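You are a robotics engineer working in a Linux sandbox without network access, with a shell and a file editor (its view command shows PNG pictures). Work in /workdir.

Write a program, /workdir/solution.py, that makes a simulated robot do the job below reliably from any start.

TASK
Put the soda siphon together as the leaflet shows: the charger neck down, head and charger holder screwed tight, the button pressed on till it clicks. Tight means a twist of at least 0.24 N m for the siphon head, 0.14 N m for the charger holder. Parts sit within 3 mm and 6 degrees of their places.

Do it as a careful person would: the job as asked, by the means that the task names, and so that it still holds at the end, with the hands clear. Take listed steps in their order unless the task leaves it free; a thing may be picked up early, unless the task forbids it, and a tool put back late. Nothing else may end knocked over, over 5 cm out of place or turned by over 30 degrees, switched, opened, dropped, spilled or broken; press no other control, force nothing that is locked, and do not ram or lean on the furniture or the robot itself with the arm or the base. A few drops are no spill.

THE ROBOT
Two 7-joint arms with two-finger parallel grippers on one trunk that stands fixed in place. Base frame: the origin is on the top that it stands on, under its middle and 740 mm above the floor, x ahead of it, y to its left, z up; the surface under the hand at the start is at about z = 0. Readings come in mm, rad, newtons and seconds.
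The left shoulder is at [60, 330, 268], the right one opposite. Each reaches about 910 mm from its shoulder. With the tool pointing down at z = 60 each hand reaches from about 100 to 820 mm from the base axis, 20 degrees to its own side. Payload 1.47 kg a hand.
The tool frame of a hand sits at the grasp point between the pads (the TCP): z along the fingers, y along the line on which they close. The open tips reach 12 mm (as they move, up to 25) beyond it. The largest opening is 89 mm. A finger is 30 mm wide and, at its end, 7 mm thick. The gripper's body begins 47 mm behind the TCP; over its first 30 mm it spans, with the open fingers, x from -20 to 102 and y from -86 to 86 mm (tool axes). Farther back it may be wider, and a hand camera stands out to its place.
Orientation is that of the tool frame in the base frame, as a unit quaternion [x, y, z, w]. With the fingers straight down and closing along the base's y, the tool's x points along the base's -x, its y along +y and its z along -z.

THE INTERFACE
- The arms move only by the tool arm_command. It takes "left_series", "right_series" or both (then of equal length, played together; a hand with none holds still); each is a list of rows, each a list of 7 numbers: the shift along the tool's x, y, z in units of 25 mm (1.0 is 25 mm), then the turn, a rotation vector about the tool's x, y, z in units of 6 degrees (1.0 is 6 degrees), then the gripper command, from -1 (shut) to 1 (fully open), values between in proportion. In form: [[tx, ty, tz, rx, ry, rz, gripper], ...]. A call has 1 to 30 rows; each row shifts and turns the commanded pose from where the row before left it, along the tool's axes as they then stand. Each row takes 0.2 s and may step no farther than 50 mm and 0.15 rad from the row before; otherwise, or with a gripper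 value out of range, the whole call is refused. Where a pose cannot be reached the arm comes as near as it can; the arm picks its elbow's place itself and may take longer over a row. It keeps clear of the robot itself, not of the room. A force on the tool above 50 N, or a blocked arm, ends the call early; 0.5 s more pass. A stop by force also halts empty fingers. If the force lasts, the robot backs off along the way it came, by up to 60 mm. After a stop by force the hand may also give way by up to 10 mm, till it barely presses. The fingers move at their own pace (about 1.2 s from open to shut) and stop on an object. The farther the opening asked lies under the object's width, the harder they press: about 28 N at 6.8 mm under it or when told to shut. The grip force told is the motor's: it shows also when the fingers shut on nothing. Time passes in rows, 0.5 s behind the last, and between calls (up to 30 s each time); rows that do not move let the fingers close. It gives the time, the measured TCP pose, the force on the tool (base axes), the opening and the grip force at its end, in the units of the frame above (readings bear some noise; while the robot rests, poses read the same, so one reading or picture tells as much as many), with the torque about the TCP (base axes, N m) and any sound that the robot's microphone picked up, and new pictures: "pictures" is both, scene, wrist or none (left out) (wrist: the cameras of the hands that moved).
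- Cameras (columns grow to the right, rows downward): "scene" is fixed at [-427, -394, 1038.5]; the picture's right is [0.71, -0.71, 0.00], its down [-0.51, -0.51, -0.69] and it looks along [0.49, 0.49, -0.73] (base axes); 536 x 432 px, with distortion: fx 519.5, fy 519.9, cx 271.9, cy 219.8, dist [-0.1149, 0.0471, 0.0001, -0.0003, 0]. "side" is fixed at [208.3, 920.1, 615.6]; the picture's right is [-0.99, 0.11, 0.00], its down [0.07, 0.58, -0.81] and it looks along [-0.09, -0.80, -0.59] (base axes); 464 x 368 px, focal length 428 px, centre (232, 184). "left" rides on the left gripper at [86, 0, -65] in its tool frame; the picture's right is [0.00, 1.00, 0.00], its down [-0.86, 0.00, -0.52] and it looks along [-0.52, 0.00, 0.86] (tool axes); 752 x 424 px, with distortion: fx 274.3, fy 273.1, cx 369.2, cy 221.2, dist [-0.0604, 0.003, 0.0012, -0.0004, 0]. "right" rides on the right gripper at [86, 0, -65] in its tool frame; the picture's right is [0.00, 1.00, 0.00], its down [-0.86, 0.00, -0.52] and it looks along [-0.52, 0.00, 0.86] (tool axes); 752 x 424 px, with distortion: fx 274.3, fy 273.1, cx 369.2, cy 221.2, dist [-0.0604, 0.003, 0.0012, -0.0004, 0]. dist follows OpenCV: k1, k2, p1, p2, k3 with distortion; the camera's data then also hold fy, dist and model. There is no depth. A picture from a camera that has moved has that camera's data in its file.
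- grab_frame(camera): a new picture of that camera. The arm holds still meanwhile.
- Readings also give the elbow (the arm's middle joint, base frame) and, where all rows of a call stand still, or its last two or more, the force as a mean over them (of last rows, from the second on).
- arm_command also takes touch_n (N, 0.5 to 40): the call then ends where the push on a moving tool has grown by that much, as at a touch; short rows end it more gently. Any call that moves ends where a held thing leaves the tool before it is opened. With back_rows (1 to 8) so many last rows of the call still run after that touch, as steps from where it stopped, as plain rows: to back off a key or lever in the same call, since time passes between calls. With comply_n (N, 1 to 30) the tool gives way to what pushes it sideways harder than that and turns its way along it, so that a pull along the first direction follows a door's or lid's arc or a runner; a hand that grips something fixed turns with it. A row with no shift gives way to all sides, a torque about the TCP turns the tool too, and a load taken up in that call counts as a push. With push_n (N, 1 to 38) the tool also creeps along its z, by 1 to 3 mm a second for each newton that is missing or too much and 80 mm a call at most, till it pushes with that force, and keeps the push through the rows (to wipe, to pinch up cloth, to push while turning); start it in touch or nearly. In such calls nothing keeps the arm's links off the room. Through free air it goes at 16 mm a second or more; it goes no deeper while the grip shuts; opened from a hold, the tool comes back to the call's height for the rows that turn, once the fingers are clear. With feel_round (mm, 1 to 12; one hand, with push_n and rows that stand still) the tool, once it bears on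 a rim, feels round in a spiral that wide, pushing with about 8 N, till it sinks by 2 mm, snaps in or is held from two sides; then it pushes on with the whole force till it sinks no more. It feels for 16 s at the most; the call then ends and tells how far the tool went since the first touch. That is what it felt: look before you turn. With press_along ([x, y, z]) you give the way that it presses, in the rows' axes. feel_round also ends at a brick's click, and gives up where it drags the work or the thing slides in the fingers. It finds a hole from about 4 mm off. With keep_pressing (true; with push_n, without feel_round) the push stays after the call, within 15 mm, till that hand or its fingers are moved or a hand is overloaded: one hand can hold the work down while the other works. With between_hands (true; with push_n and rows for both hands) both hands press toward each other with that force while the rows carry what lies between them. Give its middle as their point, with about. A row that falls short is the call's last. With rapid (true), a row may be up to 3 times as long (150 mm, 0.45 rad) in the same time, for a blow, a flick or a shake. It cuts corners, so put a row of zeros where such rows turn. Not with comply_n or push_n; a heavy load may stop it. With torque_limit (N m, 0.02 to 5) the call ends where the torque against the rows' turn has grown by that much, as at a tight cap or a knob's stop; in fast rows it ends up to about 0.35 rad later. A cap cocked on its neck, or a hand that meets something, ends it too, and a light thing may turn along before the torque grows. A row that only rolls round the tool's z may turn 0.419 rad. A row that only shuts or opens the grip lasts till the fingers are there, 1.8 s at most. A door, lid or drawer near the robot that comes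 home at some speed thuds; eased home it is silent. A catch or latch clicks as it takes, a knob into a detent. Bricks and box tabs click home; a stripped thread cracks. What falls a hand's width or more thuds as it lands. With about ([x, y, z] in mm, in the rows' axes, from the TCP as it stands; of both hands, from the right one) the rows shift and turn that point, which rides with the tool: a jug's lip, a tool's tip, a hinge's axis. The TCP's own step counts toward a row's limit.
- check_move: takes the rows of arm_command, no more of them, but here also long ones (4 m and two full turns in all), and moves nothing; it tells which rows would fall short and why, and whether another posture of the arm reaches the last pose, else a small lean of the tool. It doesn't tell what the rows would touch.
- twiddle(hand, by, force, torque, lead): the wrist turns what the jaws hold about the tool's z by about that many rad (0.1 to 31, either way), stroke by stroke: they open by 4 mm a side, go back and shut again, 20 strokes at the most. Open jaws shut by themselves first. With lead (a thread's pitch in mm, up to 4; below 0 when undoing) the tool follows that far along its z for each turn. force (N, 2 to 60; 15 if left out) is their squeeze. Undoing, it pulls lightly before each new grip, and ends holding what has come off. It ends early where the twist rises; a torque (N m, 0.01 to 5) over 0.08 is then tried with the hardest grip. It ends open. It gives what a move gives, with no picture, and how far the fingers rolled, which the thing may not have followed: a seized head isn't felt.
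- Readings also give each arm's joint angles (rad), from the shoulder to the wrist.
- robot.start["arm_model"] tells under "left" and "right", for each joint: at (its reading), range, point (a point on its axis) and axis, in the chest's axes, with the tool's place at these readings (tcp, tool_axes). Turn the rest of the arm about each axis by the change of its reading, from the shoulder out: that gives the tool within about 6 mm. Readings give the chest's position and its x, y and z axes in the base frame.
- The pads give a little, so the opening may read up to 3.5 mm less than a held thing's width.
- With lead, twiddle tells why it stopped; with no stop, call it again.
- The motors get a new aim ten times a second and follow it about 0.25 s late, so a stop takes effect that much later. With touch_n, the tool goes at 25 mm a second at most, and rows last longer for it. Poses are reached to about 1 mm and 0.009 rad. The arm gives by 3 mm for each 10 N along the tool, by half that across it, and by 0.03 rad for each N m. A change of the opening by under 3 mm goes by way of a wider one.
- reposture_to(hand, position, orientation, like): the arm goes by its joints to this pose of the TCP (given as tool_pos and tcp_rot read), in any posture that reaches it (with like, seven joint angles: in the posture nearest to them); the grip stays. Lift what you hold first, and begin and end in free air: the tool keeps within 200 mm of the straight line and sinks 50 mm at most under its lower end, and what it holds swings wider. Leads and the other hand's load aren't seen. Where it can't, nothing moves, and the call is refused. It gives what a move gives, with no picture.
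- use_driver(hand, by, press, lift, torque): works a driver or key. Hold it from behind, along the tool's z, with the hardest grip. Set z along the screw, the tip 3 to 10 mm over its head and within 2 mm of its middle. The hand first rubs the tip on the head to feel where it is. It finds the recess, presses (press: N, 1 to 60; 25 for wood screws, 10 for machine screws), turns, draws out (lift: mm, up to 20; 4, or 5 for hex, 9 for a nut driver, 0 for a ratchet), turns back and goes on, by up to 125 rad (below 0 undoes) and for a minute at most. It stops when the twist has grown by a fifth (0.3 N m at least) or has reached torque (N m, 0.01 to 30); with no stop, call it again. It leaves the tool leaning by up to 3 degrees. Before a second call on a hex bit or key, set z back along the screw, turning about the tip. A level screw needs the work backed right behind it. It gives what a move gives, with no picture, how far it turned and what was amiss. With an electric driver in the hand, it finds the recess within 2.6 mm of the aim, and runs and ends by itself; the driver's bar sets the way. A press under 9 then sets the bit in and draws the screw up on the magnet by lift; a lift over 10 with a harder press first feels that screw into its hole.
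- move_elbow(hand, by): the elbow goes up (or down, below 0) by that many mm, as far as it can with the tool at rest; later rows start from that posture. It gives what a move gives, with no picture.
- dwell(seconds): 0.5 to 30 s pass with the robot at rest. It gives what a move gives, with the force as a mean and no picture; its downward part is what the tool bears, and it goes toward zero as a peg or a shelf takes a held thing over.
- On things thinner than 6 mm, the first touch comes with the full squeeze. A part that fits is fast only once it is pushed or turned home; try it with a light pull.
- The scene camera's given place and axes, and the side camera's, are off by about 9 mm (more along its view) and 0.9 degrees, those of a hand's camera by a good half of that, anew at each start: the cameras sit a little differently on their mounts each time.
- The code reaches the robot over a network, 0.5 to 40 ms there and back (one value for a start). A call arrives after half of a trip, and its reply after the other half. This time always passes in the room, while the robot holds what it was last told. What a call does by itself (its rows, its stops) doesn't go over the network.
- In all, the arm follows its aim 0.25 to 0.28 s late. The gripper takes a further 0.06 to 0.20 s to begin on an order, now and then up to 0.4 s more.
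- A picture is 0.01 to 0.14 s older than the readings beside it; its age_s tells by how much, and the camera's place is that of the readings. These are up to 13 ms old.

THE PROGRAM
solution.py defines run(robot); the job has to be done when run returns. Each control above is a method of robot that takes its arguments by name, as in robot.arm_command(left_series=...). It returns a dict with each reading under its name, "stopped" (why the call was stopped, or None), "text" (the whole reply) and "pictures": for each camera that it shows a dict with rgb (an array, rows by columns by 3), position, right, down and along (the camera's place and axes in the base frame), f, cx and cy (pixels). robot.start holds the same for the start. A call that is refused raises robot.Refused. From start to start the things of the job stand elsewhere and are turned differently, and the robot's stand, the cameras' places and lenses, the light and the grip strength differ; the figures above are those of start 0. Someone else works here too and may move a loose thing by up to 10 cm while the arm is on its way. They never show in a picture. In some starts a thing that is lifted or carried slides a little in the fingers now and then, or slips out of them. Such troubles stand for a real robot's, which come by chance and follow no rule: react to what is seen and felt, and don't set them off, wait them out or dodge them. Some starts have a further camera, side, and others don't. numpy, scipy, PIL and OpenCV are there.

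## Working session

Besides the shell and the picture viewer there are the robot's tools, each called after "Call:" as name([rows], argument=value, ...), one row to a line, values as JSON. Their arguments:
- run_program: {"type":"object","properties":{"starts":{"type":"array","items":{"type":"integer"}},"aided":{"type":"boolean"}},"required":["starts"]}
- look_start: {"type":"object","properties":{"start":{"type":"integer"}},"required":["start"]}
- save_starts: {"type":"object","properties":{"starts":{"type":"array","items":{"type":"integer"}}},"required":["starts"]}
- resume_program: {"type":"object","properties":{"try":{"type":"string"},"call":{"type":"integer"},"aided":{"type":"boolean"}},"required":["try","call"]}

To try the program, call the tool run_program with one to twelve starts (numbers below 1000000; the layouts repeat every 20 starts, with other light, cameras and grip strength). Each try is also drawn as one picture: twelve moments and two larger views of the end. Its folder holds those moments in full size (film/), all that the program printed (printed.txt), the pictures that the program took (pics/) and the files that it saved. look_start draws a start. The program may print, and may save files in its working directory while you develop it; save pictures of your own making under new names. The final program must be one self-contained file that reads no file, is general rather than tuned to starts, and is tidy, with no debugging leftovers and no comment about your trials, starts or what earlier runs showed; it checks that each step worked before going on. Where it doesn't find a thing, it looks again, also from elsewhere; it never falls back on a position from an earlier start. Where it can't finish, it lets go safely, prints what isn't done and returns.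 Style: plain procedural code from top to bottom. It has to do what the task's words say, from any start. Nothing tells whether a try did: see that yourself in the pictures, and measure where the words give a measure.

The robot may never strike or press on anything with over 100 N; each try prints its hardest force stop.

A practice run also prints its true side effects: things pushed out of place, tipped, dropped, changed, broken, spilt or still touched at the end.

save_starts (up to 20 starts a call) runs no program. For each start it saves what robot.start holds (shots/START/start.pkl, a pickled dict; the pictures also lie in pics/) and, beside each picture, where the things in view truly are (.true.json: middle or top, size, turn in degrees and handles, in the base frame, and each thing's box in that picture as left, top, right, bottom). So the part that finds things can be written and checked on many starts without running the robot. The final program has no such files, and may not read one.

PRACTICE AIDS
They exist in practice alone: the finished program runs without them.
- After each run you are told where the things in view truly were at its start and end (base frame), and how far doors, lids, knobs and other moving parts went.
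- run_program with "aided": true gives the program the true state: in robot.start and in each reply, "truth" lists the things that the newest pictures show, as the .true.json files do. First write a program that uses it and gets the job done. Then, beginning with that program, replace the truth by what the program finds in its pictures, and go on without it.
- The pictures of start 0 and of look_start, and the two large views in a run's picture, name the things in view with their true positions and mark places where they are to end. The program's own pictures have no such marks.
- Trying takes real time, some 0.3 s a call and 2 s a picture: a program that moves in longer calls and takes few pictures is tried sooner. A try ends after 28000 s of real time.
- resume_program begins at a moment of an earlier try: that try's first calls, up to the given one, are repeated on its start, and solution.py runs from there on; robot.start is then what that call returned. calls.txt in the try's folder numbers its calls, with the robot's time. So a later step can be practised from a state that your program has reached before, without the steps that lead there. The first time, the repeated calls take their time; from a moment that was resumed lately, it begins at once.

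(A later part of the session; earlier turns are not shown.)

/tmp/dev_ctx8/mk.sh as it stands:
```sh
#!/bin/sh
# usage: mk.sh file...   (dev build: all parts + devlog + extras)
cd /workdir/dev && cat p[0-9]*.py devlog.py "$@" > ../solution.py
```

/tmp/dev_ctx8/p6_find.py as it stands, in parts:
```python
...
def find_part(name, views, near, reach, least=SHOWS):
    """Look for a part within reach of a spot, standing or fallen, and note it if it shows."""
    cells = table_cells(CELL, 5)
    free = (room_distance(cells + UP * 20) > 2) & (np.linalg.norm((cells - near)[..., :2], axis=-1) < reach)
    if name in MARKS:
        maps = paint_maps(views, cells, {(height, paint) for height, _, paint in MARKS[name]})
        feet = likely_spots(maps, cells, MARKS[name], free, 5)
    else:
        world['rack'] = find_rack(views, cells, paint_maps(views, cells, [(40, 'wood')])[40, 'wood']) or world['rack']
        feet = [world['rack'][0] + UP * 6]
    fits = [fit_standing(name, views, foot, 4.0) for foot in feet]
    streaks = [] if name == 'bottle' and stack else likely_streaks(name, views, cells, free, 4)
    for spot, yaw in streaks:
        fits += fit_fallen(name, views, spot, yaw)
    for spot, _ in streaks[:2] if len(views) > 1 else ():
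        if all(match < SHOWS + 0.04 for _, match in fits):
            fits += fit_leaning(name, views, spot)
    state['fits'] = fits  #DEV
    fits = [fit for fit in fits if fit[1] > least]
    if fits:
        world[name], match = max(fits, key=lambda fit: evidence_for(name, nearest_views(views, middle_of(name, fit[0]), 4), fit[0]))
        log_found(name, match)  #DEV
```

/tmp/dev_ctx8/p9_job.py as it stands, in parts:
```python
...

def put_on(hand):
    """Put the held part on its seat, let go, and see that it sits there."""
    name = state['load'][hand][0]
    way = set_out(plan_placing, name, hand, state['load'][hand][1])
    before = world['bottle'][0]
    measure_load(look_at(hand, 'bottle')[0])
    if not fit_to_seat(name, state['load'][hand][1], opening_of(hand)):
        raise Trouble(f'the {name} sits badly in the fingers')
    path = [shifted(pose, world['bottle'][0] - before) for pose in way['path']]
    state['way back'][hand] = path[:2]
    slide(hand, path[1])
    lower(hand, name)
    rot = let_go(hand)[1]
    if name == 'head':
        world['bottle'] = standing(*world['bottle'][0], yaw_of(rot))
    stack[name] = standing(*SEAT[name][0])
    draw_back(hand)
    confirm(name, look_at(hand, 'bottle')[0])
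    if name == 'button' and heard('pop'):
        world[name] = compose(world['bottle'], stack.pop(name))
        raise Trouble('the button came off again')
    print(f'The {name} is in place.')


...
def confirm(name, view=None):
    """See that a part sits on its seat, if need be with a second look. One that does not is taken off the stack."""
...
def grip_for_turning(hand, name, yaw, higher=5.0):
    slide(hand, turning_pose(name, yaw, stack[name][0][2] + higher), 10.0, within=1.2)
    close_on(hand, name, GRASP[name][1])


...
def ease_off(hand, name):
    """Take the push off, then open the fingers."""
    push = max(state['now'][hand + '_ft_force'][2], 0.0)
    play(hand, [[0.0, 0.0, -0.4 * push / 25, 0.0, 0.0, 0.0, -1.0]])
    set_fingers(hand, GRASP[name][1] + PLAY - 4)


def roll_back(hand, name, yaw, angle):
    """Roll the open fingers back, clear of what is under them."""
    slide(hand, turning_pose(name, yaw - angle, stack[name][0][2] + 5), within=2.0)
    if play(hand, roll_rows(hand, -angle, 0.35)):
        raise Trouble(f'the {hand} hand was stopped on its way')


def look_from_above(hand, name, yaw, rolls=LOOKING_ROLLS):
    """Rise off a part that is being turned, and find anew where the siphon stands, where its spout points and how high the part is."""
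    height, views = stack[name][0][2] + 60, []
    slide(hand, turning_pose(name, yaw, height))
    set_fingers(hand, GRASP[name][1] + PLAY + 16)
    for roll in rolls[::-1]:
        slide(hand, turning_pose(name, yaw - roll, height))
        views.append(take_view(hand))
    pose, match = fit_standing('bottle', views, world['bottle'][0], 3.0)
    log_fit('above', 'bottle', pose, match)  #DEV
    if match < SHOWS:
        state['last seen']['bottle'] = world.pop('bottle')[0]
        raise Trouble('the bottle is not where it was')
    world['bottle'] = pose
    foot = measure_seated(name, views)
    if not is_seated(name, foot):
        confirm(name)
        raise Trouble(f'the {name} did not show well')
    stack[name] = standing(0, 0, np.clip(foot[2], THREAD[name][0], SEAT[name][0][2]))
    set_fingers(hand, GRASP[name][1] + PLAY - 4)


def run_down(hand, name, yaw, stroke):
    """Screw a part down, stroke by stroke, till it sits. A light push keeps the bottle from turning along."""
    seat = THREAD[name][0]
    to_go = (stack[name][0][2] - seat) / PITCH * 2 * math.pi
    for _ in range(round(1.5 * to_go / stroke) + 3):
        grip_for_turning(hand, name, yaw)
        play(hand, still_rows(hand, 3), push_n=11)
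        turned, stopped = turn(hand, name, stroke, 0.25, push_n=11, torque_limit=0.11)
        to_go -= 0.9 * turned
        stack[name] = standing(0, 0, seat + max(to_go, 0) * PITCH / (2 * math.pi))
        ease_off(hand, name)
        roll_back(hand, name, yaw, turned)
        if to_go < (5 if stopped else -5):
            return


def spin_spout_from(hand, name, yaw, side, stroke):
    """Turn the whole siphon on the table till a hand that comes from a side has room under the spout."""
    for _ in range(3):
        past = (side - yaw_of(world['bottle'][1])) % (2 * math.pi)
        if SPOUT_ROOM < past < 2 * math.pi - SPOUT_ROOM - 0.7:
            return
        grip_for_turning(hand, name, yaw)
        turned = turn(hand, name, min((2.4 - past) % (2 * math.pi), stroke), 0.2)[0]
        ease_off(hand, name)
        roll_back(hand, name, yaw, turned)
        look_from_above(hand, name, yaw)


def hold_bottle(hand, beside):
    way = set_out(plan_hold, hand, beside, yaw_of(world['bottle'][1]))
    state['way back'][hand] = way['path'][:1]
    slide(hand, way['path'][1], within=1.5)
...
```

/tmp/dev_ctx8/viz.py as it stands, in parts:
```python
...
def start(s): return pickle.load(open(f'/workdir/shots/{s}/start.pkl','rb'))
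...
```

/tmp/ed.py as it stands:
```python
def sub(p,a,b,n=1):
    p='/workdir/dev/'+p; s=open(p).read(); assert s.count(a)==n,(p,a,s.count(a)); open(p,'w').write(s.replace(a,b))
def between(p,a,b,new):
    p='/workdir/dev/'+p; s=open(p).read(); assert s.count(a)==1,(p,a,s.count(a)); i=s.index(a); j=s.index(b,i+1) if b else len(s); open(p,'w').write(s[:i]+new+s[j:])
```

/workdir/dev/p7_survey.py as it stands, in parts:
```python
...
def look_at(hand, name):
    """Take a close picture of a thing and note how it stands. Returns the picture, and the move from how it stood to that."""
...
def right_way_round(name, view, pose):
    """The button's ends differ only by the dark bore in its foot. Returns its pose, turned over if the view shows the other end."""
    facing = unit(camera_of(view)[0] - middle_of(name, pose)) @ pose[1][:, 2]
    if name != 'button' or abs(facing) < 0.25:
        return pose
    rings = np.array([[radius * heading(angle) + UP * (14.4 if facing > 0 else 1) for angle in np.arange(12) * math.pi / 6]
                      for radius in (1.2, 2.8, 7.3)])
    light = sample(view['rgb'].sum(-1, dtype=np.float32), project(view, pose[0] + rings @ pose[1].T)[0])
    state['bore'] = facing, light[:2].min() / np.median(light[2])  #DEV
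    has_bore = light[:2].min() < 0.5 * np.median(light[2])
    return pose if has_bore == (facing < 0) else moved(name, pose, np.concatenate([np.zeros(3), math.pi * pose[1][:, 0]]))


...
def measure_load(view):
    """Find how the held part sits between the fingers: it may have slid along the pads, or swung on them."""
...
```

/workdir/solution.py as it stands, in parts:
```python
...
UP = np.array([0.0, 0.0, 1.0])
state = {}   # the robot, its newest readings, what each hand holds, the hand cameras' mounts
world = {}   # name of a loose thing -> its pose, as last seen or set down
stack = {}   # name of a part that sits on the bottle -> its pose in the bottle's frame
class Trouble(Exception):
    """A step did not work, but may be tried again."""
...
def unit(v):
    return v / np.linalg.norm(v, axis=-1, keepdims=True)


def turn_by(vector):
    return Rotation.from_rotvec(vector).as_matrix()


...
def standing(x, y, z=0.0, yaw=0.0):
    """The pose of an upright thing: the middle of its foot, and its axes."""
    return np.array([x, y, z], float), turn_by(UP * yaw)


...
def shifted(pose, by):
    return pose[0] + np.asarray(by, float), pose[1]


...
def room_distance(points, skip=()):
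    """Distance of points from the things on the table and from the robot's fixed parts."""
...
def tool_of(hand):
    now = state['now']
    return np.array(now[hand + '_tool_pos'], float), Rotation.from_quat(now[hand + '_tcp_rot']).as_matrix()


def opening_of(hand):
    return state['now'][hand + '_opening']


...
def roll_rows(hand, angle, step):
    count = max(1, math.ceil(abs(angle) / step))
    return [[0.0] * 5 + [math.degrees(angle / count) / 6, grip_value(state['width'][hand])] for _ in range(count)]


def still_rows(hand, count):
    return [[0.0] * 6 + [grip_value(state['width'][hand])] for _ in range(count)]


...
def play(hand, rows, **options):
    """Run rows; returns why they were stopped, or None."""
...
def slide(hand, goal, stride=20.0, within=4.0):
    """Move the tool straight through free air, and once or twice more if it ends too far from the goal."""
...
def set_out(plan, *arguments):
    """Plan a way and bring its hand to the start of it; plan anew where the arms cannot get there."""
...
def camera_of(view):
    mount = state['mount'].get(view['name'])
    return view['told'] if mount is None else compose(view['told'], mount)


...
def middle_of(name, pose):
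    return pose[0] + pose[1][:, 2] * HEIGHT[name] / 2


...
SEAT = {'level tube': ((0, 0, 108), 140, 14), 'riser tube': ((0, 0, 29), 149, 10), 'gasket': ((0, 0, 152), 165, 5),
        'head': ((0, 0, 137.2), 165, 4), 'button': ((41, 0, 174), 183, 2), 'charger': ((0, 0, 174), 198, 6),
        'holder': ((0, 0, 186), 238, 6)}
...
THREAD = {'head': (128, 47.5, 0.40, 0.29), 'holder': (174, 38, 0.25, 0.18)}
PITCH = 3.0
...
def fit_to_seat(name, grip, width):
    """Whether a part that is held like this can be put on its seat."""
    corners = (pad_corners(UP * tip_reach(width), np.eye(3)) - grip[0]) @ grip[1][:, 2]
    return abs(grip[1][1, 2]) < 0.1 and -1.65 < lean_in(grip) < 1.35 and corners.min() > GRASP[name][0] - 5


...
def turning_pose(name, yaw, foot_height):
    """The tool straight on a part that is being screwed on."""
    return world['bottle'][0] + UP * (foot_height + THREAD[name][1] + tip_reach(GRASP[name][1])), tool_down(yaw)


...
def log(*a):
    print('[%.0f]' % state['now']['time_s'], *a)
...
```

View /workdir/v/a.png

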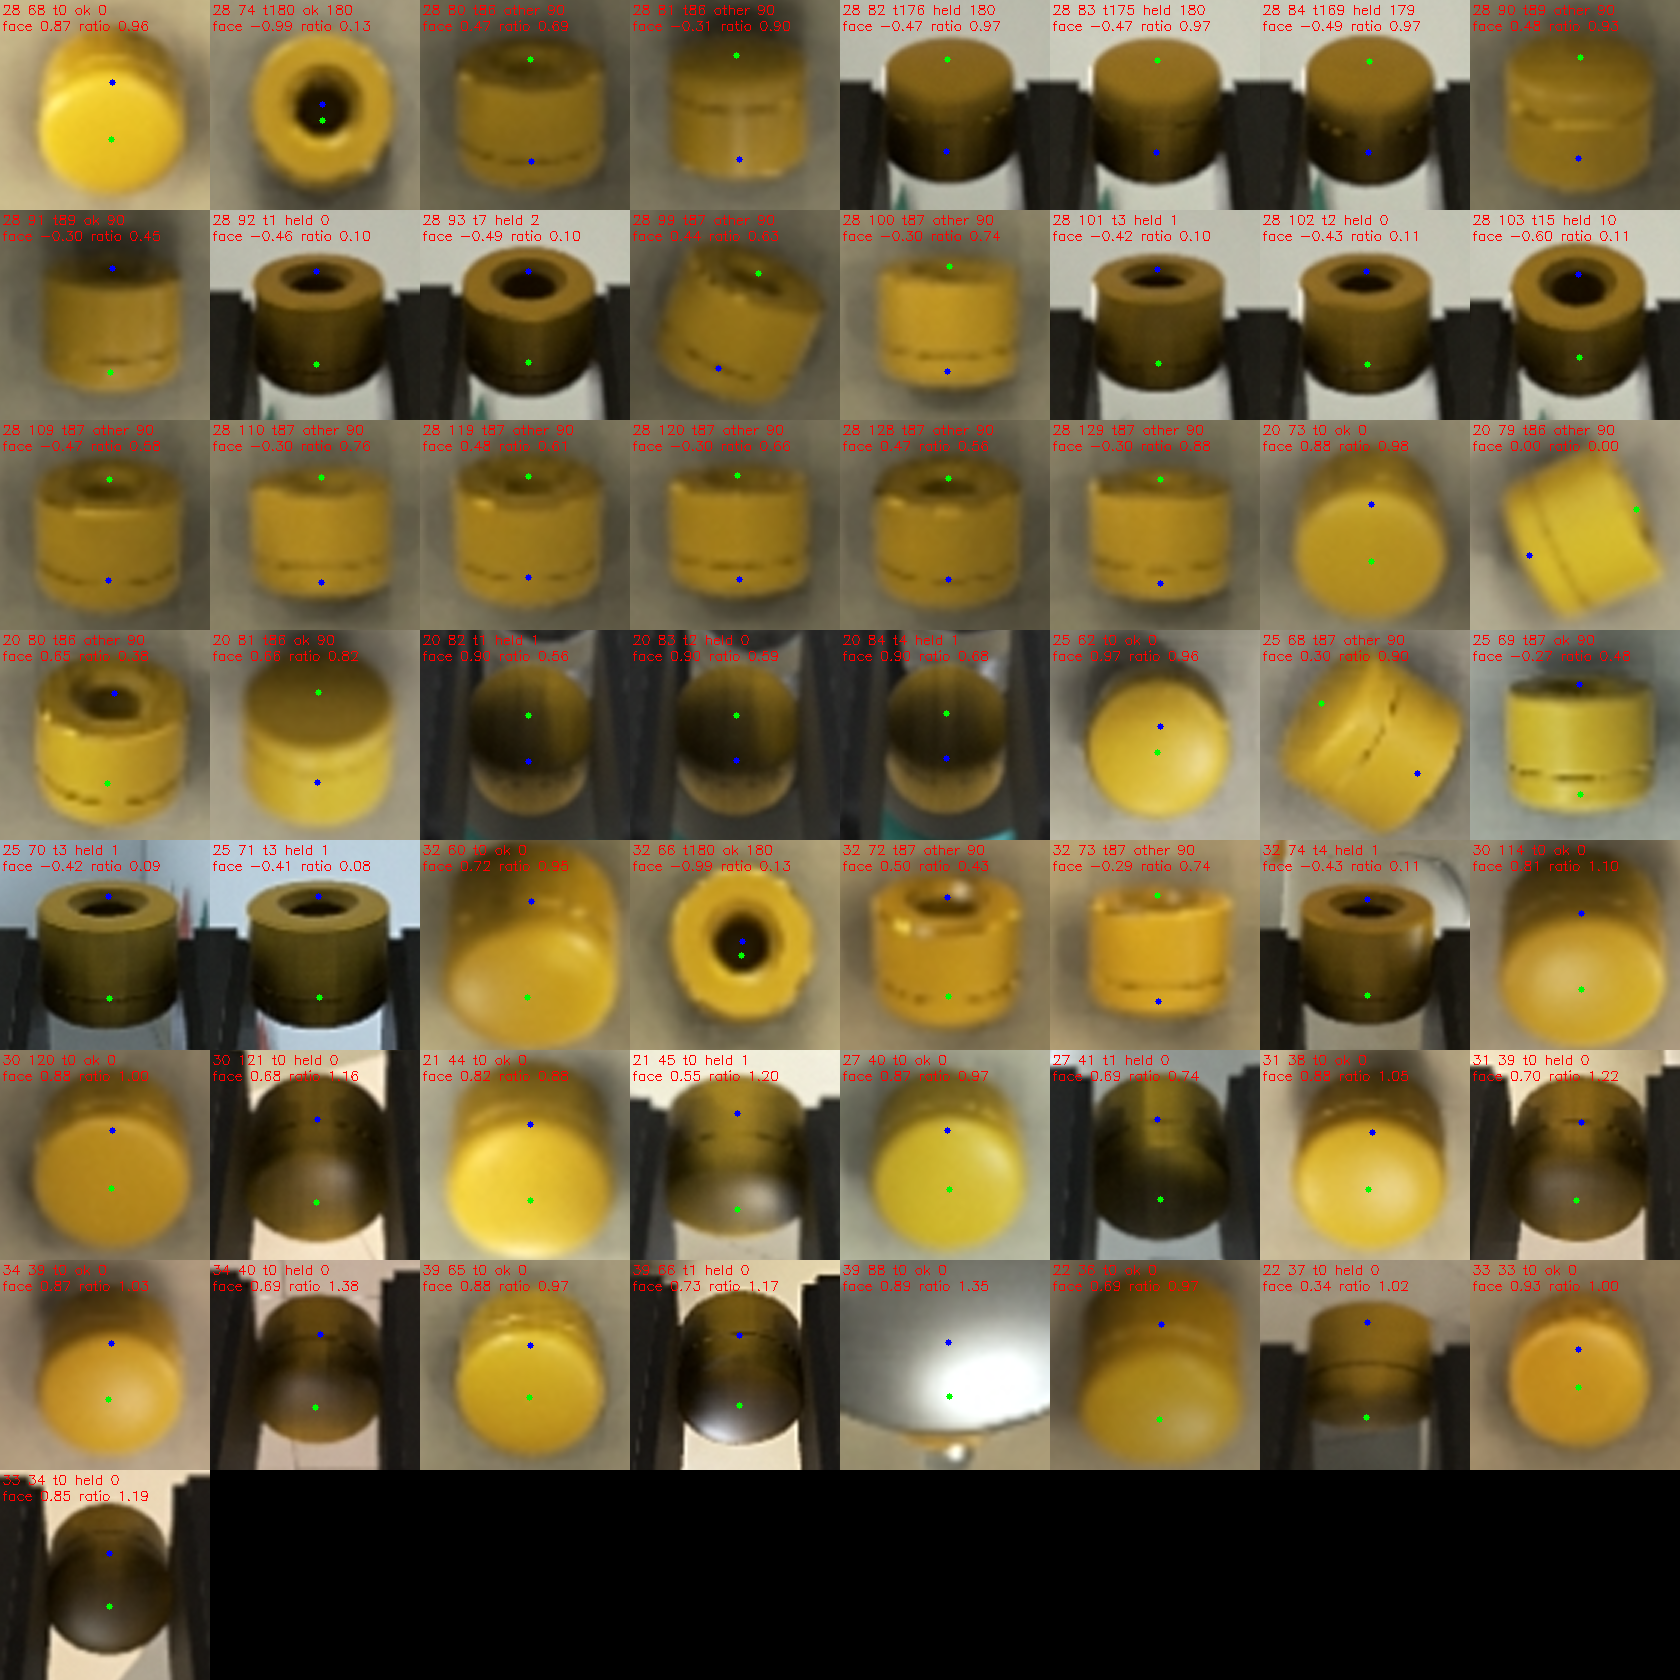

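```bash
cd /workdir; cat > /tmp/e2.py <<'E'
exec(open('/tmp/ed.py').read())
sub('p7_survey.py', "abs(facing) < 0.25", "abs(facing) < 0.34")
sub('p7_survey.py', "light[:2].min() < 0.5 * np.median(light[2])\n", "light[:2].min() < (0.35 if view['held'] else 0.75) * np.median(light[2])\n")
sub('p6_find.py', "    fits = [fit for fit in fits if fit[1] > least]\n",
 "    fits = [(pose, match) for pose, match in fits if match > least and room_distance(middle_of(name, pose)[None], ('rack',))[0] > 2]\n")
between('p9_job.py', 'def put_on(hand):', "    state['way back'][hand] = path[:2]", '''def put_on(hand):
    """Put the held part on its seat, let go, and see that it sits there. A slanting view only tells that the bottle is still there."""
    name = state['load'][hand][0]
    way = set_out(plan_placing, name, hand, state['load'][hand][1])
    before = world['bottle']
    view = look_at(hand, 'bottle')[0]
    slanting = unit(before[0] + UP * SEAT[name][1] - camera_of(view)[0])[2] > -0.78
    if slanting:
        world['bottle'] = before
    measure_load(view)
    if not fit_to_seat(name, state['load'][hand][1], opening_of(hand)):
        raise Trouble(f'the {name} sits badly in the fingers')
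    path = [shifted(pose, world['bottle'][0] - before[0]) for pose in way['path']]
''')
sub('p9_job.py', "    confirm(name, look_at(hand, 'bottle')[0])\n", "    confirm(name, None if slanting else look_at(hand, 'bottle')[0])\n")
between('p9_job.py', 'def roll_back(hand', 'def look_from_above', '''def roll_open(hand, name, yaw, angle):
    """Roll the open fingers from a yaw by an angle, clear of what is under them."""
    slide(hand, turning_pose(name, yaw, stack[name][0][2] + 5), within=2.0)
    if play(hand, roll_rows(hand, angle, 0.35)):
        raise Trouble(f'the {hand} hand was stopped on its way')


''')
between('p9_job.py', 'def run_down(', 'def spin_spout_from', '''def run_down(hand, name, yaw, stroke):
    """Screw a part down, stroke by stroke, till it sits. A light push keeps the bottle from turning along.

    Returns whether it bound on the way."""
    seat, stops = THREAD[name][0], 0
    to_go = (stack[name][0][2] - seat) / PITCH * 2 * math.pi
    for _ in range(round(1.5 * to_go / stroke) + 3):
        grip_for_turning(hand, name, yaw)
        play(hand, still_rows(hand, 3), push_n=11)
        turned, stopped = turn(hand, name, stroke, 0.25, push_n=11, torque_limit=0.11)
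        to_go -= 0.9 * turned
        stops = stops + 1 if stopped else 0
        stack[name] = standing(0, 0, seat + max(to_go, 0) * PITCH / (2 * math.pi))
        ease_off(hand, name)
        roll_open(hand, name, yaw - turned, -turned)
        if to_go < (5 if stopped else -5) or stops == 2:
            break
    return stops == 2


def turn_back(hand, name, yaw, stroke):
    """Turn a part that has caught its thread askew back by most of a turn, so that it can start anew."""
    print(f'The {name} binds; turning it back.')
    for _ in range(math.ceil(5 / stroke)):
        roll_open(hand, name, yaw, stroke)
        grip_for_turning(hand, name, yaw - stroke)
        play(hand, still_rows(hand, 3), push_n=11)
        turn(hand, name, -stroke, 0.25, push_n=11)
        ease_off(hand, name)


''')
sub('p9_job.py', "        roll_back(hand, name, yaw, turned)\n        look_from_above", "        roll_open(hand, name, yaw - turned, -turned)\n        look_from_above")
sub('p9_job.py', '''    for _ in range(3):
        run_down(hand, name, yaw, way['stroke'])
        look_from_above(hand, name, yaw)
        if stack[name][0][2] < THREAD[name][0] + 2.5:
            break
''', '''    for _ in range(4):
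        bound = run_down(hand, name, yaw, way['stroke'])
        look_from_above(hand, name, yaw)
        if stack[name][0][2] < THREAD[name][0] + 2.5:
            break
        if bound:
            turn_back(hand, name, yaw, way['stroke'])
''')
E
python /tmp/e2.py; cat > dev/x_cock.py <<'E'

_carrying, _lower, _put_on = carrying, lower, put_on
def carrying(hand, spot, height):
    pose = _carrying(hand, spot, height)
    if 'askew' not in state: return pose
    turn = turn_by(state['askew'])
    pivot = np.array([*spot[:2], height])
    return pivot + turn @ (pose[0] - pivot), turn @ pose[1]
def lower(hand, name):
    if name in THREAD and name not in state.setdefault('cocked', []):
        state['cocked'].append(name)
        degrees = (3, 5, 7, 9)[int(abs(state['robot'].start['left_tool_pos'][0]) * 10) % 4]
        state['askew'] = math.radians(degrees) * tool_of(hand)[1][:, 1]
        log('ASKEW', name, degrees)
    try: _lower(hand, name)
    finally: state.pop('askew', None)
_finish = finish
def finish():
    _finish()
    print('\n' * 3000)
E
sh dev/mk.sh x_cock.py; python /tmp/undef.py solution.py
```

```text
unused: ['_put_on', 'begin0', 'dump', 'run', 'show', 'time']
```

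```bash
cd /workdir && ls dev && wc -l dev/*.py && cat dev/mk.sh && cat dev/x_cock.py && cat dev/devlog.py
```

```text
base0.py
devlog.py
kin0.py
loadrun.py
mk.sh
mock.py
off.py
old5
old6
p1_arm.py
p2_camera.py
p3_table.py
p4_shapes.py
p5_fit.py
p6_find.py
p7_survey.py
p8_plan.py
p9_job.py
tabs.pkl
viz.py
x_body.py
x_cock.py
x_collect.py
x_common.py
x_drop.py
x_exp1.py
x_exp2.py
x_exp3.py
x_exp4.py
x_keep.py
x_probe.py
x_run.py
    45 dev/base0.py
    52 dev/devlog.py
    66 dev/kin0.py
    23 dev/loadrun.py
    13 dev/mock.py
    60 dev/off.py
   616 dev/p1_arm.py
   173 dev/p2_camera.py
    45 dev/p3_table.py
   142 dev/p4_shapes.py
   118 dev/p5_fit.py
   249 dev/p6_find.py
   142 dev/p7_survey.py
   321 dev/p8_plan.py
   462 dev/p9_job.py
    22 dev/viz.py
    13 dev/x_body.py
    20 dev/x_cock.py
    29 dev/x_collect.py
    58 dev/x_common.py
    29 dev/x_drop.py
    17 dev/x_exp1.py
    16 dev/x_exp2.py
    25 dev/x_exp3.py
    36 dev/x_exp4.py
    30 dev/x_keep.py
    26 dev/x_probe.py
    55 dev/x_run.py
  2903 total
#!/bin/sh
# usage: mk.sh file...   (dev build: all parts + devlog + extras)
cd /workdir/dev && cat p[0-9]*.py devlog.py "$@" > ../solution.py

_carrying, _lower, _put_on = carrying, lower, put_on
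def carrying(hand, spot, height):
    pose = _carrying(hand, spot, height)
    if 'askew' not in state: return pose
    turn = turn_by(state['askew'])
    pivot = np.array([*spot[:2], height])
    return pivot + turn @ (pose[0] - pivot), turn @ pose[1]
def lower(hand, name):
    if name in THREAD and name not in state.setdefault('cocked', []):
        state['cocked'].append(name)
        degrees = (3, 5, 7, 9)[int(abs(state['robot'].start['left_tool_pos'][0]) * 10) % 4]
        state['askew'] = math.radians(degrees) * tool_of(hand)[1][:, 1]
        log('ASKEW', name, degrees)
    try: _lower(hand, name)
    finally: state.pop('askew', None)
_finish = finish
def finish():
    _finish()
    print('\n' * 3000)


import pickle, time
np.set_printoptions(precision=2, suppress=True, linewidth=200)
def log(*a):
    print('[%.0f]' % state['now']['time_s'], *a)
def log_call(hand):
    now = state['now']
    extra = [l for l in now['text'].split('\n') if l and not l.startswith(('time_s', 'left_', 'right_', 'chest', 'left joints', 'right joints', 'stops so far', 'hardest press', 'stopped', 'The force', 'truth'))]
    if now['stopped'] or extra or state.get('verbose'):
        log('  call', hand, np.array(now[hand + '_tool_pos']), 'F', np.array(now[hand + '_ft_force']), 'Tz', now[hand + '_wrist_torque'][2], 'w', now[hand + '_opening'], now[hand + '_gripper_force'], (now['stopped'] or '')[:90], str(extra or '')[:200])
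def log_posture(hand, like):
    if np.abs(like - joints_of(hand)).max() > 0.3:
        log('  POSTURE differs', like, joints_of(hand))
def true_off(name, pose):
    t = state.get('fresh', {}).get(name)
    if t is None: return ''
    return 'off truth %s' % (pose[0] - t[0]) + (' yaw %.0f' % math.degrees((yaw_of(pose[1]) - yaw_of(t[1]) + math.pi) % (2 * math.pi) - math.pi) if name == 'head' else '') + ' true tilt %s' % state['tilts'].get(name)
def log_found(name, match):
    t = state.get('truth', {}).get(name)
    log('found', name, world[name][0], '%.2f' % match, '' if t is None else 'off %s' % (world[name][0] - t[0]))
def log_fit(what, name, pose, match):
    log(' ', what, name, pose[0], '%.2f' % match, true_off(name, pose), 'head ' + true_off('head', compose(pose, stack['head'])) if name == 'bottle' and 'head' in stack else '')
def log_load(name, before, pose, match, rot):
    log('  load', name, 'slid', (pose[0] - before[0]) @ rot, 'swung %.1f' % np.degrees(turn_of(pose[1] @ before[1].T) @ rot[:, 1]), '%.2f' % match, true_off(name, pose), '| before', true_off(name, before))
LONG = {'bottle': 'siphon bottle', 'level tube': 'level tube', 'riser tube': 'riser tube', 'gasket': 'gasket ring', 'head': 'siphon head', 'button': 'push button', 'charger': 'gas charger', 'holder': 'charger holder', 'rack': 'tube holder', 'leaflet': 'soda siphon leaflet'}
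def true_world(truth):
    out = {}
    for t in truth or []:
        for short, long in LONG.items():
            if t['name'] == long:
                yaw = math.radians(t['yaw']); c = np.array(t['centre'], float)
                if short == 'head': c = c - 27.5 * heading(yaw)
                out[short] = standing(c[0], c[1], t['foot_top_z'][0], yaw)
    return out
def dump(cam, name):
    r = state['robot'].grab_frame(camera=cam)
    d = {k: v for k, v in state['now'].items() if k not in ('pictures', 'text', 'truth')}
    d['pic'] = r['pictures'][cam]; d['cam'] = cam; d['truth'] = r.get('truth')
    pickle.dump(d, open(name + '.pkl', 'wb'))
    return d
def show(d, *names):
    for t in d.get('truth') or []:
        if any(n in t['name'] for n in names): log('   truth', t['name'], t['centre'], t['yaw'], t['tilt'], t['foot_top_z'])
def begin0(robot):
    state.update(robot=robot, now=robot.start, width={h: WIDEST for h in HANDS}, load={h: None for h in HANDS}, dice=np.random.default_rng(0), mount={}, trail={h: [] for h in HANDS}, heard=''); state.update({'keep above': 0.0, 'tried': [], 'tight': [], 'misses': 0, 'site': None, 'last seen': {}, 'way back': {h: [] for h in HANDS}})
def keep_view(view, reply={}):
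    state['fresh'] = true_world(reply.get('truth')); state['truth'] = {**state.get('truth', {}), **state['fresh']}
    state['tilts'] = {k: t['tilt'] for k, v in LONG.items() for t in reply.get('truth') or [] if t['name'] == v}
    state['nview'] = state.get('nview', 0) + 1
    if state.get('save', True):
        pickle.dump({k: v for k, v in view.items()} | {'n': state['nview'], 't': state['now']['time_s'], 'mounts': dict(state['mount']), 'world': dict(world), 'stack': dict(stack), 'load': dict(state['load']), 'tag': state.get('tag'), 'truth': dict(state['truth']), 'raw truth': reply.get('truth')}, open('view%03d.pkl' % state['nview'], 'wb'))
```

```bash
cd /workdir && cat dev/p9_job.py
```

```text
# ---------------------------------------------------------------- taking and placing

def holding(name):
    return next((hand for hand in HANDS if state['load'][hand] and state['load'][hand][0] == name), None)


def close_on(hand, name, width, within=2.5):
    """Shut the fingers, and check by their opening that they have the part."""
    wide = state['width'][hand]
    set_fingers(hand, 0.0)
    log('  shut on', name, opening_of(hand), state['now'][hand + '_gripper_force'], np.array(state['now'][hand + '_ft_force']))  #DEV
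    if abs(opening_of(hand) - width) > within:
        set_fingers(hand, wide)
        raise Trouble(f'the fingers missed the {name}')


def draw_back(hand):
    """Lead a hand out the way it came in."""
    poses, state['way back'][hand] = state['way back'][hand], []
    for pose in reversed(poses):
        slide(hand, pose, 12.0)


def fetch(name):
    """Take a part, with a last look from close by, and lift it clear."""
    way = set_out(plan_fetching, name)
    hand, before = way['hand'], world[name]
    view, move = look_at(hand, name)
    upright = tilt_of(before[1]) < 0.1
    if name in state['last seen'] and before[0][2] < 100:
        check_rest(name, view)
    if upright:
        move = world[name][0] - before[0], np.eye(3)
    path = [compose(move, pose) for pose in way['path']]
    state['way back'][hand] = path[:1]
    slide(hand, path[1], within=1.5)
    for k in range(2, len(path)):
        state['way back'][hand] = path[:k]
        if feel_toward(hand, path[k], 5.0) and np.linalg.norm(tool_of(hand)[0] - path[-1][0]) > 2:
            raise Trouble(f'the fingers touched something by the {name}')
    close_on(hand, name, way['part'], 2.5 if upright else 4.5)
    planned, real = [compose(invert(tool), world[name]) for tool in (path[-1], tool_of(hand))]
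    state['load'][hand] = name, (real[0] * [1, 0, 1] + planned[0] * [0, 1, 0], real[1])
    state['misses'] = 0
    del world[name]
    draw_back(hand)


def load_pose(hand):
    return compose(tool_of(hand), state['load'][hand][1])


def carrying(hand, spot, height):
    """The tool's pose with the held part upright at a height over a spot, turned no more than needed."""
    return compose(standing(*spot[:2], height, yaw_of(load_pose(hand)[1])), invert(state['load'][hand][1]))


def heard(*sounds):
    return any(sound in state['heard'] for sound in sounds)


def lower(hand, name):
    """Lower the held part till it bears on its seat. Where it lands on a rim, try again a little aside."""
    foot, touch = seat_of(name)
    goes_over = {'gasket': 'riser tube', 'head': 'gasket'}.get(name)
    entry = compose(world['bottle'], stack[goes_over])[0] if goes_over else foot
    first = state['dice'].uniform(0, 2 * math.pi)
    for k, radius in enumerate((0.0, 1.3, 1.5, 1.8, 2.3, 2.8)):
        aside = radius * heading(first + 2.4 * k)
        slide(hand, carrying(hand, entry + aside, touch + 5), within=0.5)
        state['heard'] = ''
        if not (feel_toward(hand, carrying(hand, foot + 0.5 * aside, foot[2] - 1.5), 3.0, 2.0 if name == 'button' else 3.5)
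                or feel_toward(hand, shifted(tool_of(hand), -6 * UP), 2.0, 1.0)):
            raise Trouble(f'there is nothing under the {name}')
        short = load_pose(hand)[0][2] - foot[2]
        log('  lowered', name, 'short %.1f' % short, 'aside', (load_pose(hand)[0] - foot)[:2], np.array(state['now'][hand + '_ft_force']), state['heard'])  #DEV
        if press_on(hand) if name == 'button' else name == 'bottle' or short < SEAT[name][2]:
            return
        slide(hand, shifted(tool_of(hand), UP * (touch + 5 - load_pose(hand)[0][2])), 10.0)
    state['misses'] += 1
    raise Trouble(f'the {name} does not go in')


def press_on(hand):
    """Press the button down, gently enough not to tip the bottle. Returns whether it clicked."""
    if not heard('snap', 'click') and load_pose(hand)[0][2] < SEAT['button'][1] - 3:
        feel_toward(hand, shifted(tool_of(hand), -5 * UP), 7.0, 1.0)
    return heard('snap', 'click')


def let_go(hand):
    """Open the fingers; returns the pose that the part had."""
    pose = load_pose(hand)
    state['last seen'][state['load'][hand][0]], state['load'][hand] = pose[0], None
    set_fingers(hand, min(opening_of(hand) + PLAY, WIDEST))
    return pose


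def lay_down(hand):
    """Put the held part down on a free spot."""
    way = set_out(plan_laying, hand)
    state['way back'][hand] = way['path'][:1]
    slide(hand, way['path'][1])
    feel_toward(hand, shifted(way['path'][2], -UP), 2.0, 2.0)
    let_go(hand)
    draw_back(hand)


def move_bottle(hand):
    """Stand the held bottle on its site."""
    way = set_out(plan_placing, 'bottle', hand, state['load'][hand][1])
    measure_load(take_view(hand))
    state['way back'][hand] = way['path'][1:2]
    slide(hand, way['path'][1])
    lower(hand, 'bottle')
    place, rot = let_go(hand)
    world['bottle'], state['site'] = standing(*place[:2], 0.0, yaw_of(rot)), None
    state['way back'][hand] = [shifted(tool_of(hand), 60 * UP)]
    draw_back(hand)


def put_on(hand):
    """Put the held part on its seat, let go, and see that it sits there. A slanting view only tells that the bottle is still there."""
    name = state['load'][hand][0]
    way = set_out(plan_placing, name, hand, state['load'][hand][1])
    before = world['bottle']
    view = look_at(hand, 'bottle')[0]
    slanting = unit(before[0] + UP * SEAT[name][1] - camera_of(view)[0])[2] > -0.78
    if slanting:
        world['bottle'] = before
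    measure_load(view)
    if not fit_to_seat(name, state['load'][hand][1], opening_of(hand)):
        raise Trouble(f'the {name} sits badly in the fingers')
    path = [shifted(pose, world['bottle'][0] - before[0]) for pose in way['path']]
    state['way back'][hand] = path[:2]
    slide(hand, path[1])
    lower(hand, name)
    rot = let_go(hand)[1]
    if name == 'head':
        world['bottle'] = standing(*world['bottle'][0], yaw_of(rot))
    stack[name] = standing(*SEAT[name][0])
    draw_back(hand)
    confirm(name, None if slanting else look_at(hand, 'bottle')[0])
    if name == 'button' and heard('pop'):
        world[name] = compose(world['bottle'], stack.pop(name))
        raise Trouble('the button came off again')
    print(f'The {name} is in place.')


# ---------------------------------------------------------------- checking the siphon

def look_down_on_bottle():
    """Two pictures of the siphon from above."""
    way = set_out(plan_looking)
    first = look_at(way['hand'], 'bottle')[0]
    slide(way['hand'], way['path'][1])
    return [first, take_view(way['hand'])]


def measure_seated(name, views):
    """Where a part's foot is in the bottle's frame, if it shows at or over its seat; otherwise None."""
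    noted = stack.pop(name)
    doubts = level_doubts(1.0) + [[0, 0, 3.0, 0, 0, 0]]
    pose, match = fit_widely(name, views, compose(world['bottle'], noted), doubts, [2.0, 2.0, 4.0])
    log_fit('seated', name, pose, match)  #DEV
    stack[name] = noted
    return compose(invert(world['bottle']), pose)[0] if match > 0.3 else None


def is_seated(name, foot):
    """Whether a part with its foot here sits on its seat, or on its thread."""
    lowest, highest = THREAD.get(name, SEAT[name][0][2:])[0], SEAT[name][0][2]
    return foot is not None and np.linalg.norm((foot - SEAT[name][0])[:2]) < 4 and lowest - 6 < foot[2] < highest + 4


def confirm(name, view=None):
    """See that a part sits on its seat, if need be with a second look. One that does not is taken off the stack."""
    foot = view and measure_seated(name, [view])
    if not is_seated(name, foot):
        foot = measure_seated(name, look_down_on_bottle())
    if not is_seated(name, foot):
        rot = stack.pop(name)[1]
        if foot is not None:
            world[name] = compose(world['bottle'], (foot, rot))
        raise Trouble(f'the {name} is not on its seat')
    if name in ('riser tube', 'gasket'):
        stack[name] = standing(*foot[:2], SEAT[name][0][2])
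    return foot


def recover(name):
    """Find a thing that has gone. A part that was lost over the bottle may have fallen into place."""
    spot = state['last seen'][name]
    if name != 'bottle' and spot[2] > 20 and np.linalg.norm((spot - seat_of(name)[0])[:2]) < 20:
        for hand in HANDS:
            park(hand)
        state['last seen'][name], stack[name] = spot * [1, 1, 0], standing(*SEAT[name][0])
        confirm(name)
    else:
        search(name)
    if name == 'bottle' and 'head' not in stack:
        choose_site()


# ---------------------------------------------------------------- screwing

def grip_for_turning(hand, name, yaw, higher=5.0):
    slide(hand, turning_pose(name, yaw, stack[name][0][2] + higher), 10.0, within=1.2)
    close_on(hand, name, GRASP[name][1])


def turn(hand, name, angle, step, **options):
    """Roll the gripped part on by an angle, or till the twist rises. Returns how far it went, and whether it was stopped."""
    before = yaw_of(tool_of(hand)[1])
    stopped = play(hand, roll_rows(hand, angle, step) + still_rows(hand, 3 * (step < 0.05)), **options)
    place, rot = tool_of(hand)
    if opening_of(hand) < GRASP[name][1] - 6 or np.linalg.norm((place - world['bottle'][0])[:2]) > 8:
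        raise Trouble(f'the fingers lost the {name}')
    world['bottle'] = place * [1, 1, 0], world['bottle'][1]
    turned = (before - yaw_of(rot) + 0.3) % (2 * math.pi) - 0.3
    log('  turned %.2f of %.2f' % (turned, angle), 'z %.1f' % place[2], np.array(state['now'][hand + '_ft_force']), 'T', state['now'][hand + '_wrist_torque'][2])  #DEV
    return turned, bool(stopped)


def ease_off(hand, name):
    """Take the push off, then open the fingers."""
    push = max(state['now'][hand + '_ft_force'][2], 0.0)
    play(hand, [[0.0, 0.0, -0.4 * push / 25, 0.0, 0.0, 0.0, -1.0]])
    set_fingers(hand, GRASP[name][1] + PLAY - 4)


def roll_open(hand, name, yaw, angle):
    """Roll the open fingers from a yaw by an angle, clear of what is under them."""
    slide(hand, turning_pose(name, yaw, stack[name][0][2] + 5), within=2.0)
    if play(hand, roll_rows(hand, angle, 0.35)):
        raise Trouble(f'the {hand} hand was stopped on its way')


def look_from_above(hand, name, yaw, rolls=LOOKING_ROLLS):
    """Rise off a part that is being turned, and find anew where the siphon stands, where its spout points and how high the part is."""
    height, views = stack[name][0][2] + 60, []
    slide(hand, turning_pose(name, yaw, height))
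    set_fingers(hand, GRASP[name][1] + PLAY + 16)
    for roll in rolls[::-1]:
        slide(hand, turning_pose(name, yaw - roll, height))
        views.append(take_view(hand))
    pose, match = fit_standing('bottle', views, world['bottle'][0], 3.0)
    log_fit('above', 'bottle', pose, match)  #DEV
    if match < SHOWS:
        state['last seen']['bottle'] = world.pop('bottle')[0]
        raise Trouble('the bottle is not where it was')
    world['bottle'] = pose
    foot = measure_seated(name, views)
    if not is_seated(name, foot):
        confirm(name)
        raise Trouble(f'the {name} did not show well')
    stack[name] = standing(0, 0, np.clip(foot[2], THREAD[name][0], SEAT[name][0][2]))
    set_fingers(hand, GRASP[name][1] + PLAY - 4)


def run_down(hand, name, yaw, stroke):
    """Screw a part down, stroke by stroke, till it sits. A light push keeps the bottle from turning along.

    Returns whether it bound on the way."""
    seat, stops = THREAD[name][0], 0
    to_go = (stack[name][0][2] - seat) / PITCH * 2 * math.pi
    for _ in range(round(1.5 * to_go / stroke) + 3):
        grip_for_turning(hand, name, yaw)
        play(hand, still_rows(hand, 3), push_n=11)
        turned, stopped = turn(hand, name, stroke, 0.25, push_n=11, torque_limit=0.11)
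        to_go -= 0.9 * turned
        stops = stops + 1 if stopped else 0
        stack[name] = standing(0, 0, seat + max(to_go, 0) * PITCH / (2 * math.pi))
        ease_off(hand, name)
        roll_open(hand, name, yaw - turned, -turned)
        if to_go < (5 if stopped else -5) or stops == 2:
            break
    return stops == 2


def turn_back(hand, name, yaw, stroke):
    """Turn a part that has caught its thread askew back by most of a turn, so that it can start anew."""
    print(f'The {name} binds; turning it back.')
    for _ in range(math.ceil(5 / stroke)):
        roll_open(hand, name, yaw, stroke)
        grip_for_turning(hand, name, yaw - stroke)
        play(hand, still_rows(hand, 3), push_n=11)
        turn(hand, name, -stroke, 0.25, push_n=11)
        ease_off(hand, name)


def spin_spout_from(hand, name, yaw, side, stroke):
    """Turn the whole siphon on the table till a hand that comes from a side has room under the spout."""
    for _ in range(3):
        past = (side - yaw_of(world['bottle'][1])) % (2 * math.pi)
        if SPOUT_ROOM < past < 2 * math.pi - SPOUT_ROOM - 0.7:
            return
        grip_for_turning(hand, name, yaw)
        turned = turn(hand, name, min((2.4 - past) % (2 * math.pi), stroke), 0.2)[0]
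        ease_off(hand, name)
        roll_open(hand, name, yaw - turned, -turned)
        look_from_above(hand, name, yaw)


def hold_bottle(hand, beside):
    way = set_out(plan_hold, hand, beside, yaw_of(world['bottle'][1]))
    state['way back'][hand] = way['path'][:1]
    slide(hand, way['path'][1], within=1.5)
    state['way back'][hand] = way['path'][:2]
    if feel_toward(hand, way['path'][2], 6.0, 5.0):
        raise Trouble('the fingers touched something by the bottle')
    close_on(hand, 'bottle', 59.5)


def tighten(hand, name, push):
    """Turn the part on in small steps till the wrist reads the twist that it is to have. Returns the twist that it bore."""
    wanted, twists = THREAD[name][2], []
    play(hand, still_rows(hand, 5), push_n=push)
    for _ in range(24):
        step = 0.0 if twists and twists[-1] > wanted - 0.02 else 0.05
        turn(hand, name, step, 0.025, push_n=push)
        twists.append(abs(state['now'][hand + '_wrist_torque'][2]))
        if len(twists) > 2 and np.mean(twists[-3:]) > wanted - 0.03:
            break
    return max(np.convolve(twists, np.ones(3) / 3))


def screw_tight(name):
    """Screw a part down and tighten it, with the other hand on the bottle or else pressing it hard on the table."""
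    way = set_out(plan_screwing, name)
    hand, helper, yaw = way['hand'], other_hand(way['hand']), yaw_of(-way['path'][0][1])
    state['way back'][hand] = way['path'][:1]
    look_from_above(hand, name, yaw)
    for _ in range(4):
        bound = run_down(hand, name, yaw, way['stroke'])
        look_from_above(hand, name, yaw)
        if stack[name][0][2] < THREAD[name][0] + 2.5:
            break
        if bound:
            turn_back(hand, name, yaw, way['stroke'])
    else:
        raise Trouble(f'the {name} does not screw down')
    stack[name] = standing(0, 0, THREAD[name][0])
    if way['hold']:
        spin_spout_from(hand, name, yaw, yaw_of(way['hold']['path'][-1][1]), way['stroke'])
        hold_bottle(helper, way['postures'][2])
        look_from_above(hand, name, yaw, (0.0,))
    grip_for_turning(hand, name, yaw, 0.0)
    twist = tighten(hand, name, {'head': 25, 'holder': 6}[name] if way['hold'] else {'head': 36, 'holder': 20}[name])
    ease_off(hand, name)
    slide(hand, shifted(tool_of(hand), 45 * UP))
    set_fingers(helper, WIDEST)
    draw_back(helper)
    look_from_above(hand, name, yaw)
    state['way back'][hand] = []
    if twist < THREAD[name][3]:
        raise Trouble(f'the {name} did not come tight')
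    stack[name] = standing(0, 0, THREAD[name][0])
    state['tight'].append(name)
    print(f'The {name} is screwed on with {twist:.2f} N m.')


# ---------------------------------------------------------------- the job

def is_done(name):
    return name in stack and (name not in THREAD or name in state['tight'])


def can_be_seated(hand):
    """Whether it is worth taking the held part to its seat as it sits in the fingers."""
    name, grip = state['load'][hand]
    return state['misses'] < 3 and fit_to_seat(name, grip, opening_of(hand)) and (state['tried'] or plan_placing(name, hand, grip))


def do_next_step(name):
    """Do what is due next for a part, or first for the bottle if that is not standing where it should."""
    if holding('bottle') or 'bottle' not in world or tilt_of(world['bottle'][1]) > 0.1 or state['site'] is not None:
        name = 'bottle'
    hand = holding(name)
    if name in stack:
        screw_tight(name)
    elif not hand:
        (fetch if name in world else recover)(name)
    elif can_be_seated(hand):
        (move_bottle if name == 'bottle' else put_on)(hand)
    else:
        lay_down(hand)


def get_clear():
    """After a trouble: open the empty hands and lead both out the way they came in."""
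    for hand in HANDS:
        try:
            if state['load'][hand] is None and state['width'][hand] == 0:
                push = np.clip(state['now'][hand + '_ft_force'][2], 0, 40)
                if push > 3:
                    play(hand, rows_to(hand, shifted(tool_of(hand), 0.4 * push * UP), 20.0))
                set_fingers(hand, min(max(opening_of(hand), 26) + PLAY, WIDEST))
            draw_back(hand)
        except Trouble as trouble:
            print(f'While drawing back, {trouble}.')


def assemble(name):
    """Work on a part, step by step and through troubles, till it is done."""
    troubles = []
    for _ in range(50):
        if is_done(name):
            return
        try:
            do_next_step(name)
            state['tried'].clear()
        except Trouble as trouble:
            print(f'Trouble: {trouble}.')
            log('^')  #DEV
            get_clear()
            troubles.append(str(trouble))
            if troubles.count(troubles[-1]) > 8:
                raise Stuck(f'time after time {trouble}') from trouble
    raise Stuck(f'too much went wrong with the {name}')


def check_button():
    """See that the button is still on after the turning, and press it on again if not."""
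    try:
        confirm('button')
    except Trouble as trouble:
        print(f'Trouble: {trouble}.')
        assemble('button')


def finish():
    """Put down what is still held, and draw both arms up."""
    for hand in HANDS:
        try:
            if state['load'][hand]:
                lay_down(hand)
            park(hand)
        except Trouble as trouble:
            print(f'At the end, {trouble}.')


def run(robot):
    for known in (state, world, stack):
        known.clear()
    state.update({'robot': robot, 'now': robot.start, 'dice': np.random.default_rng(0), 'mount': {}, 'heard': '',
                  'width': dict.fromkeys(HANDS, WIDEST), 'load': dict.fromkeys(HANDS), 'last seen': {}, 'tried': [], 'tight': [], 'misses': 0,
                  'trail': {hand: [] for hand in HANDS}, 'way back': {hand: [] for hand in HANDS}})
    views = [make_view(name, picture) for name, picture in robot.start['pictures'].items()]
    [keep_view(view, robot.start) for view in views]  #DEV
    try:
        take_stock(views)
        choose_site()
        for name in ORDER:
            assemble(name)
        check_button()
        print('The siphon is assembled.')
    except Stuck as reason:
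        print(f'Stopped, because {reason}. Not done: ' + ', '.join(name for name in ORDER if not is_done(name)) + '.')
    finish()
```

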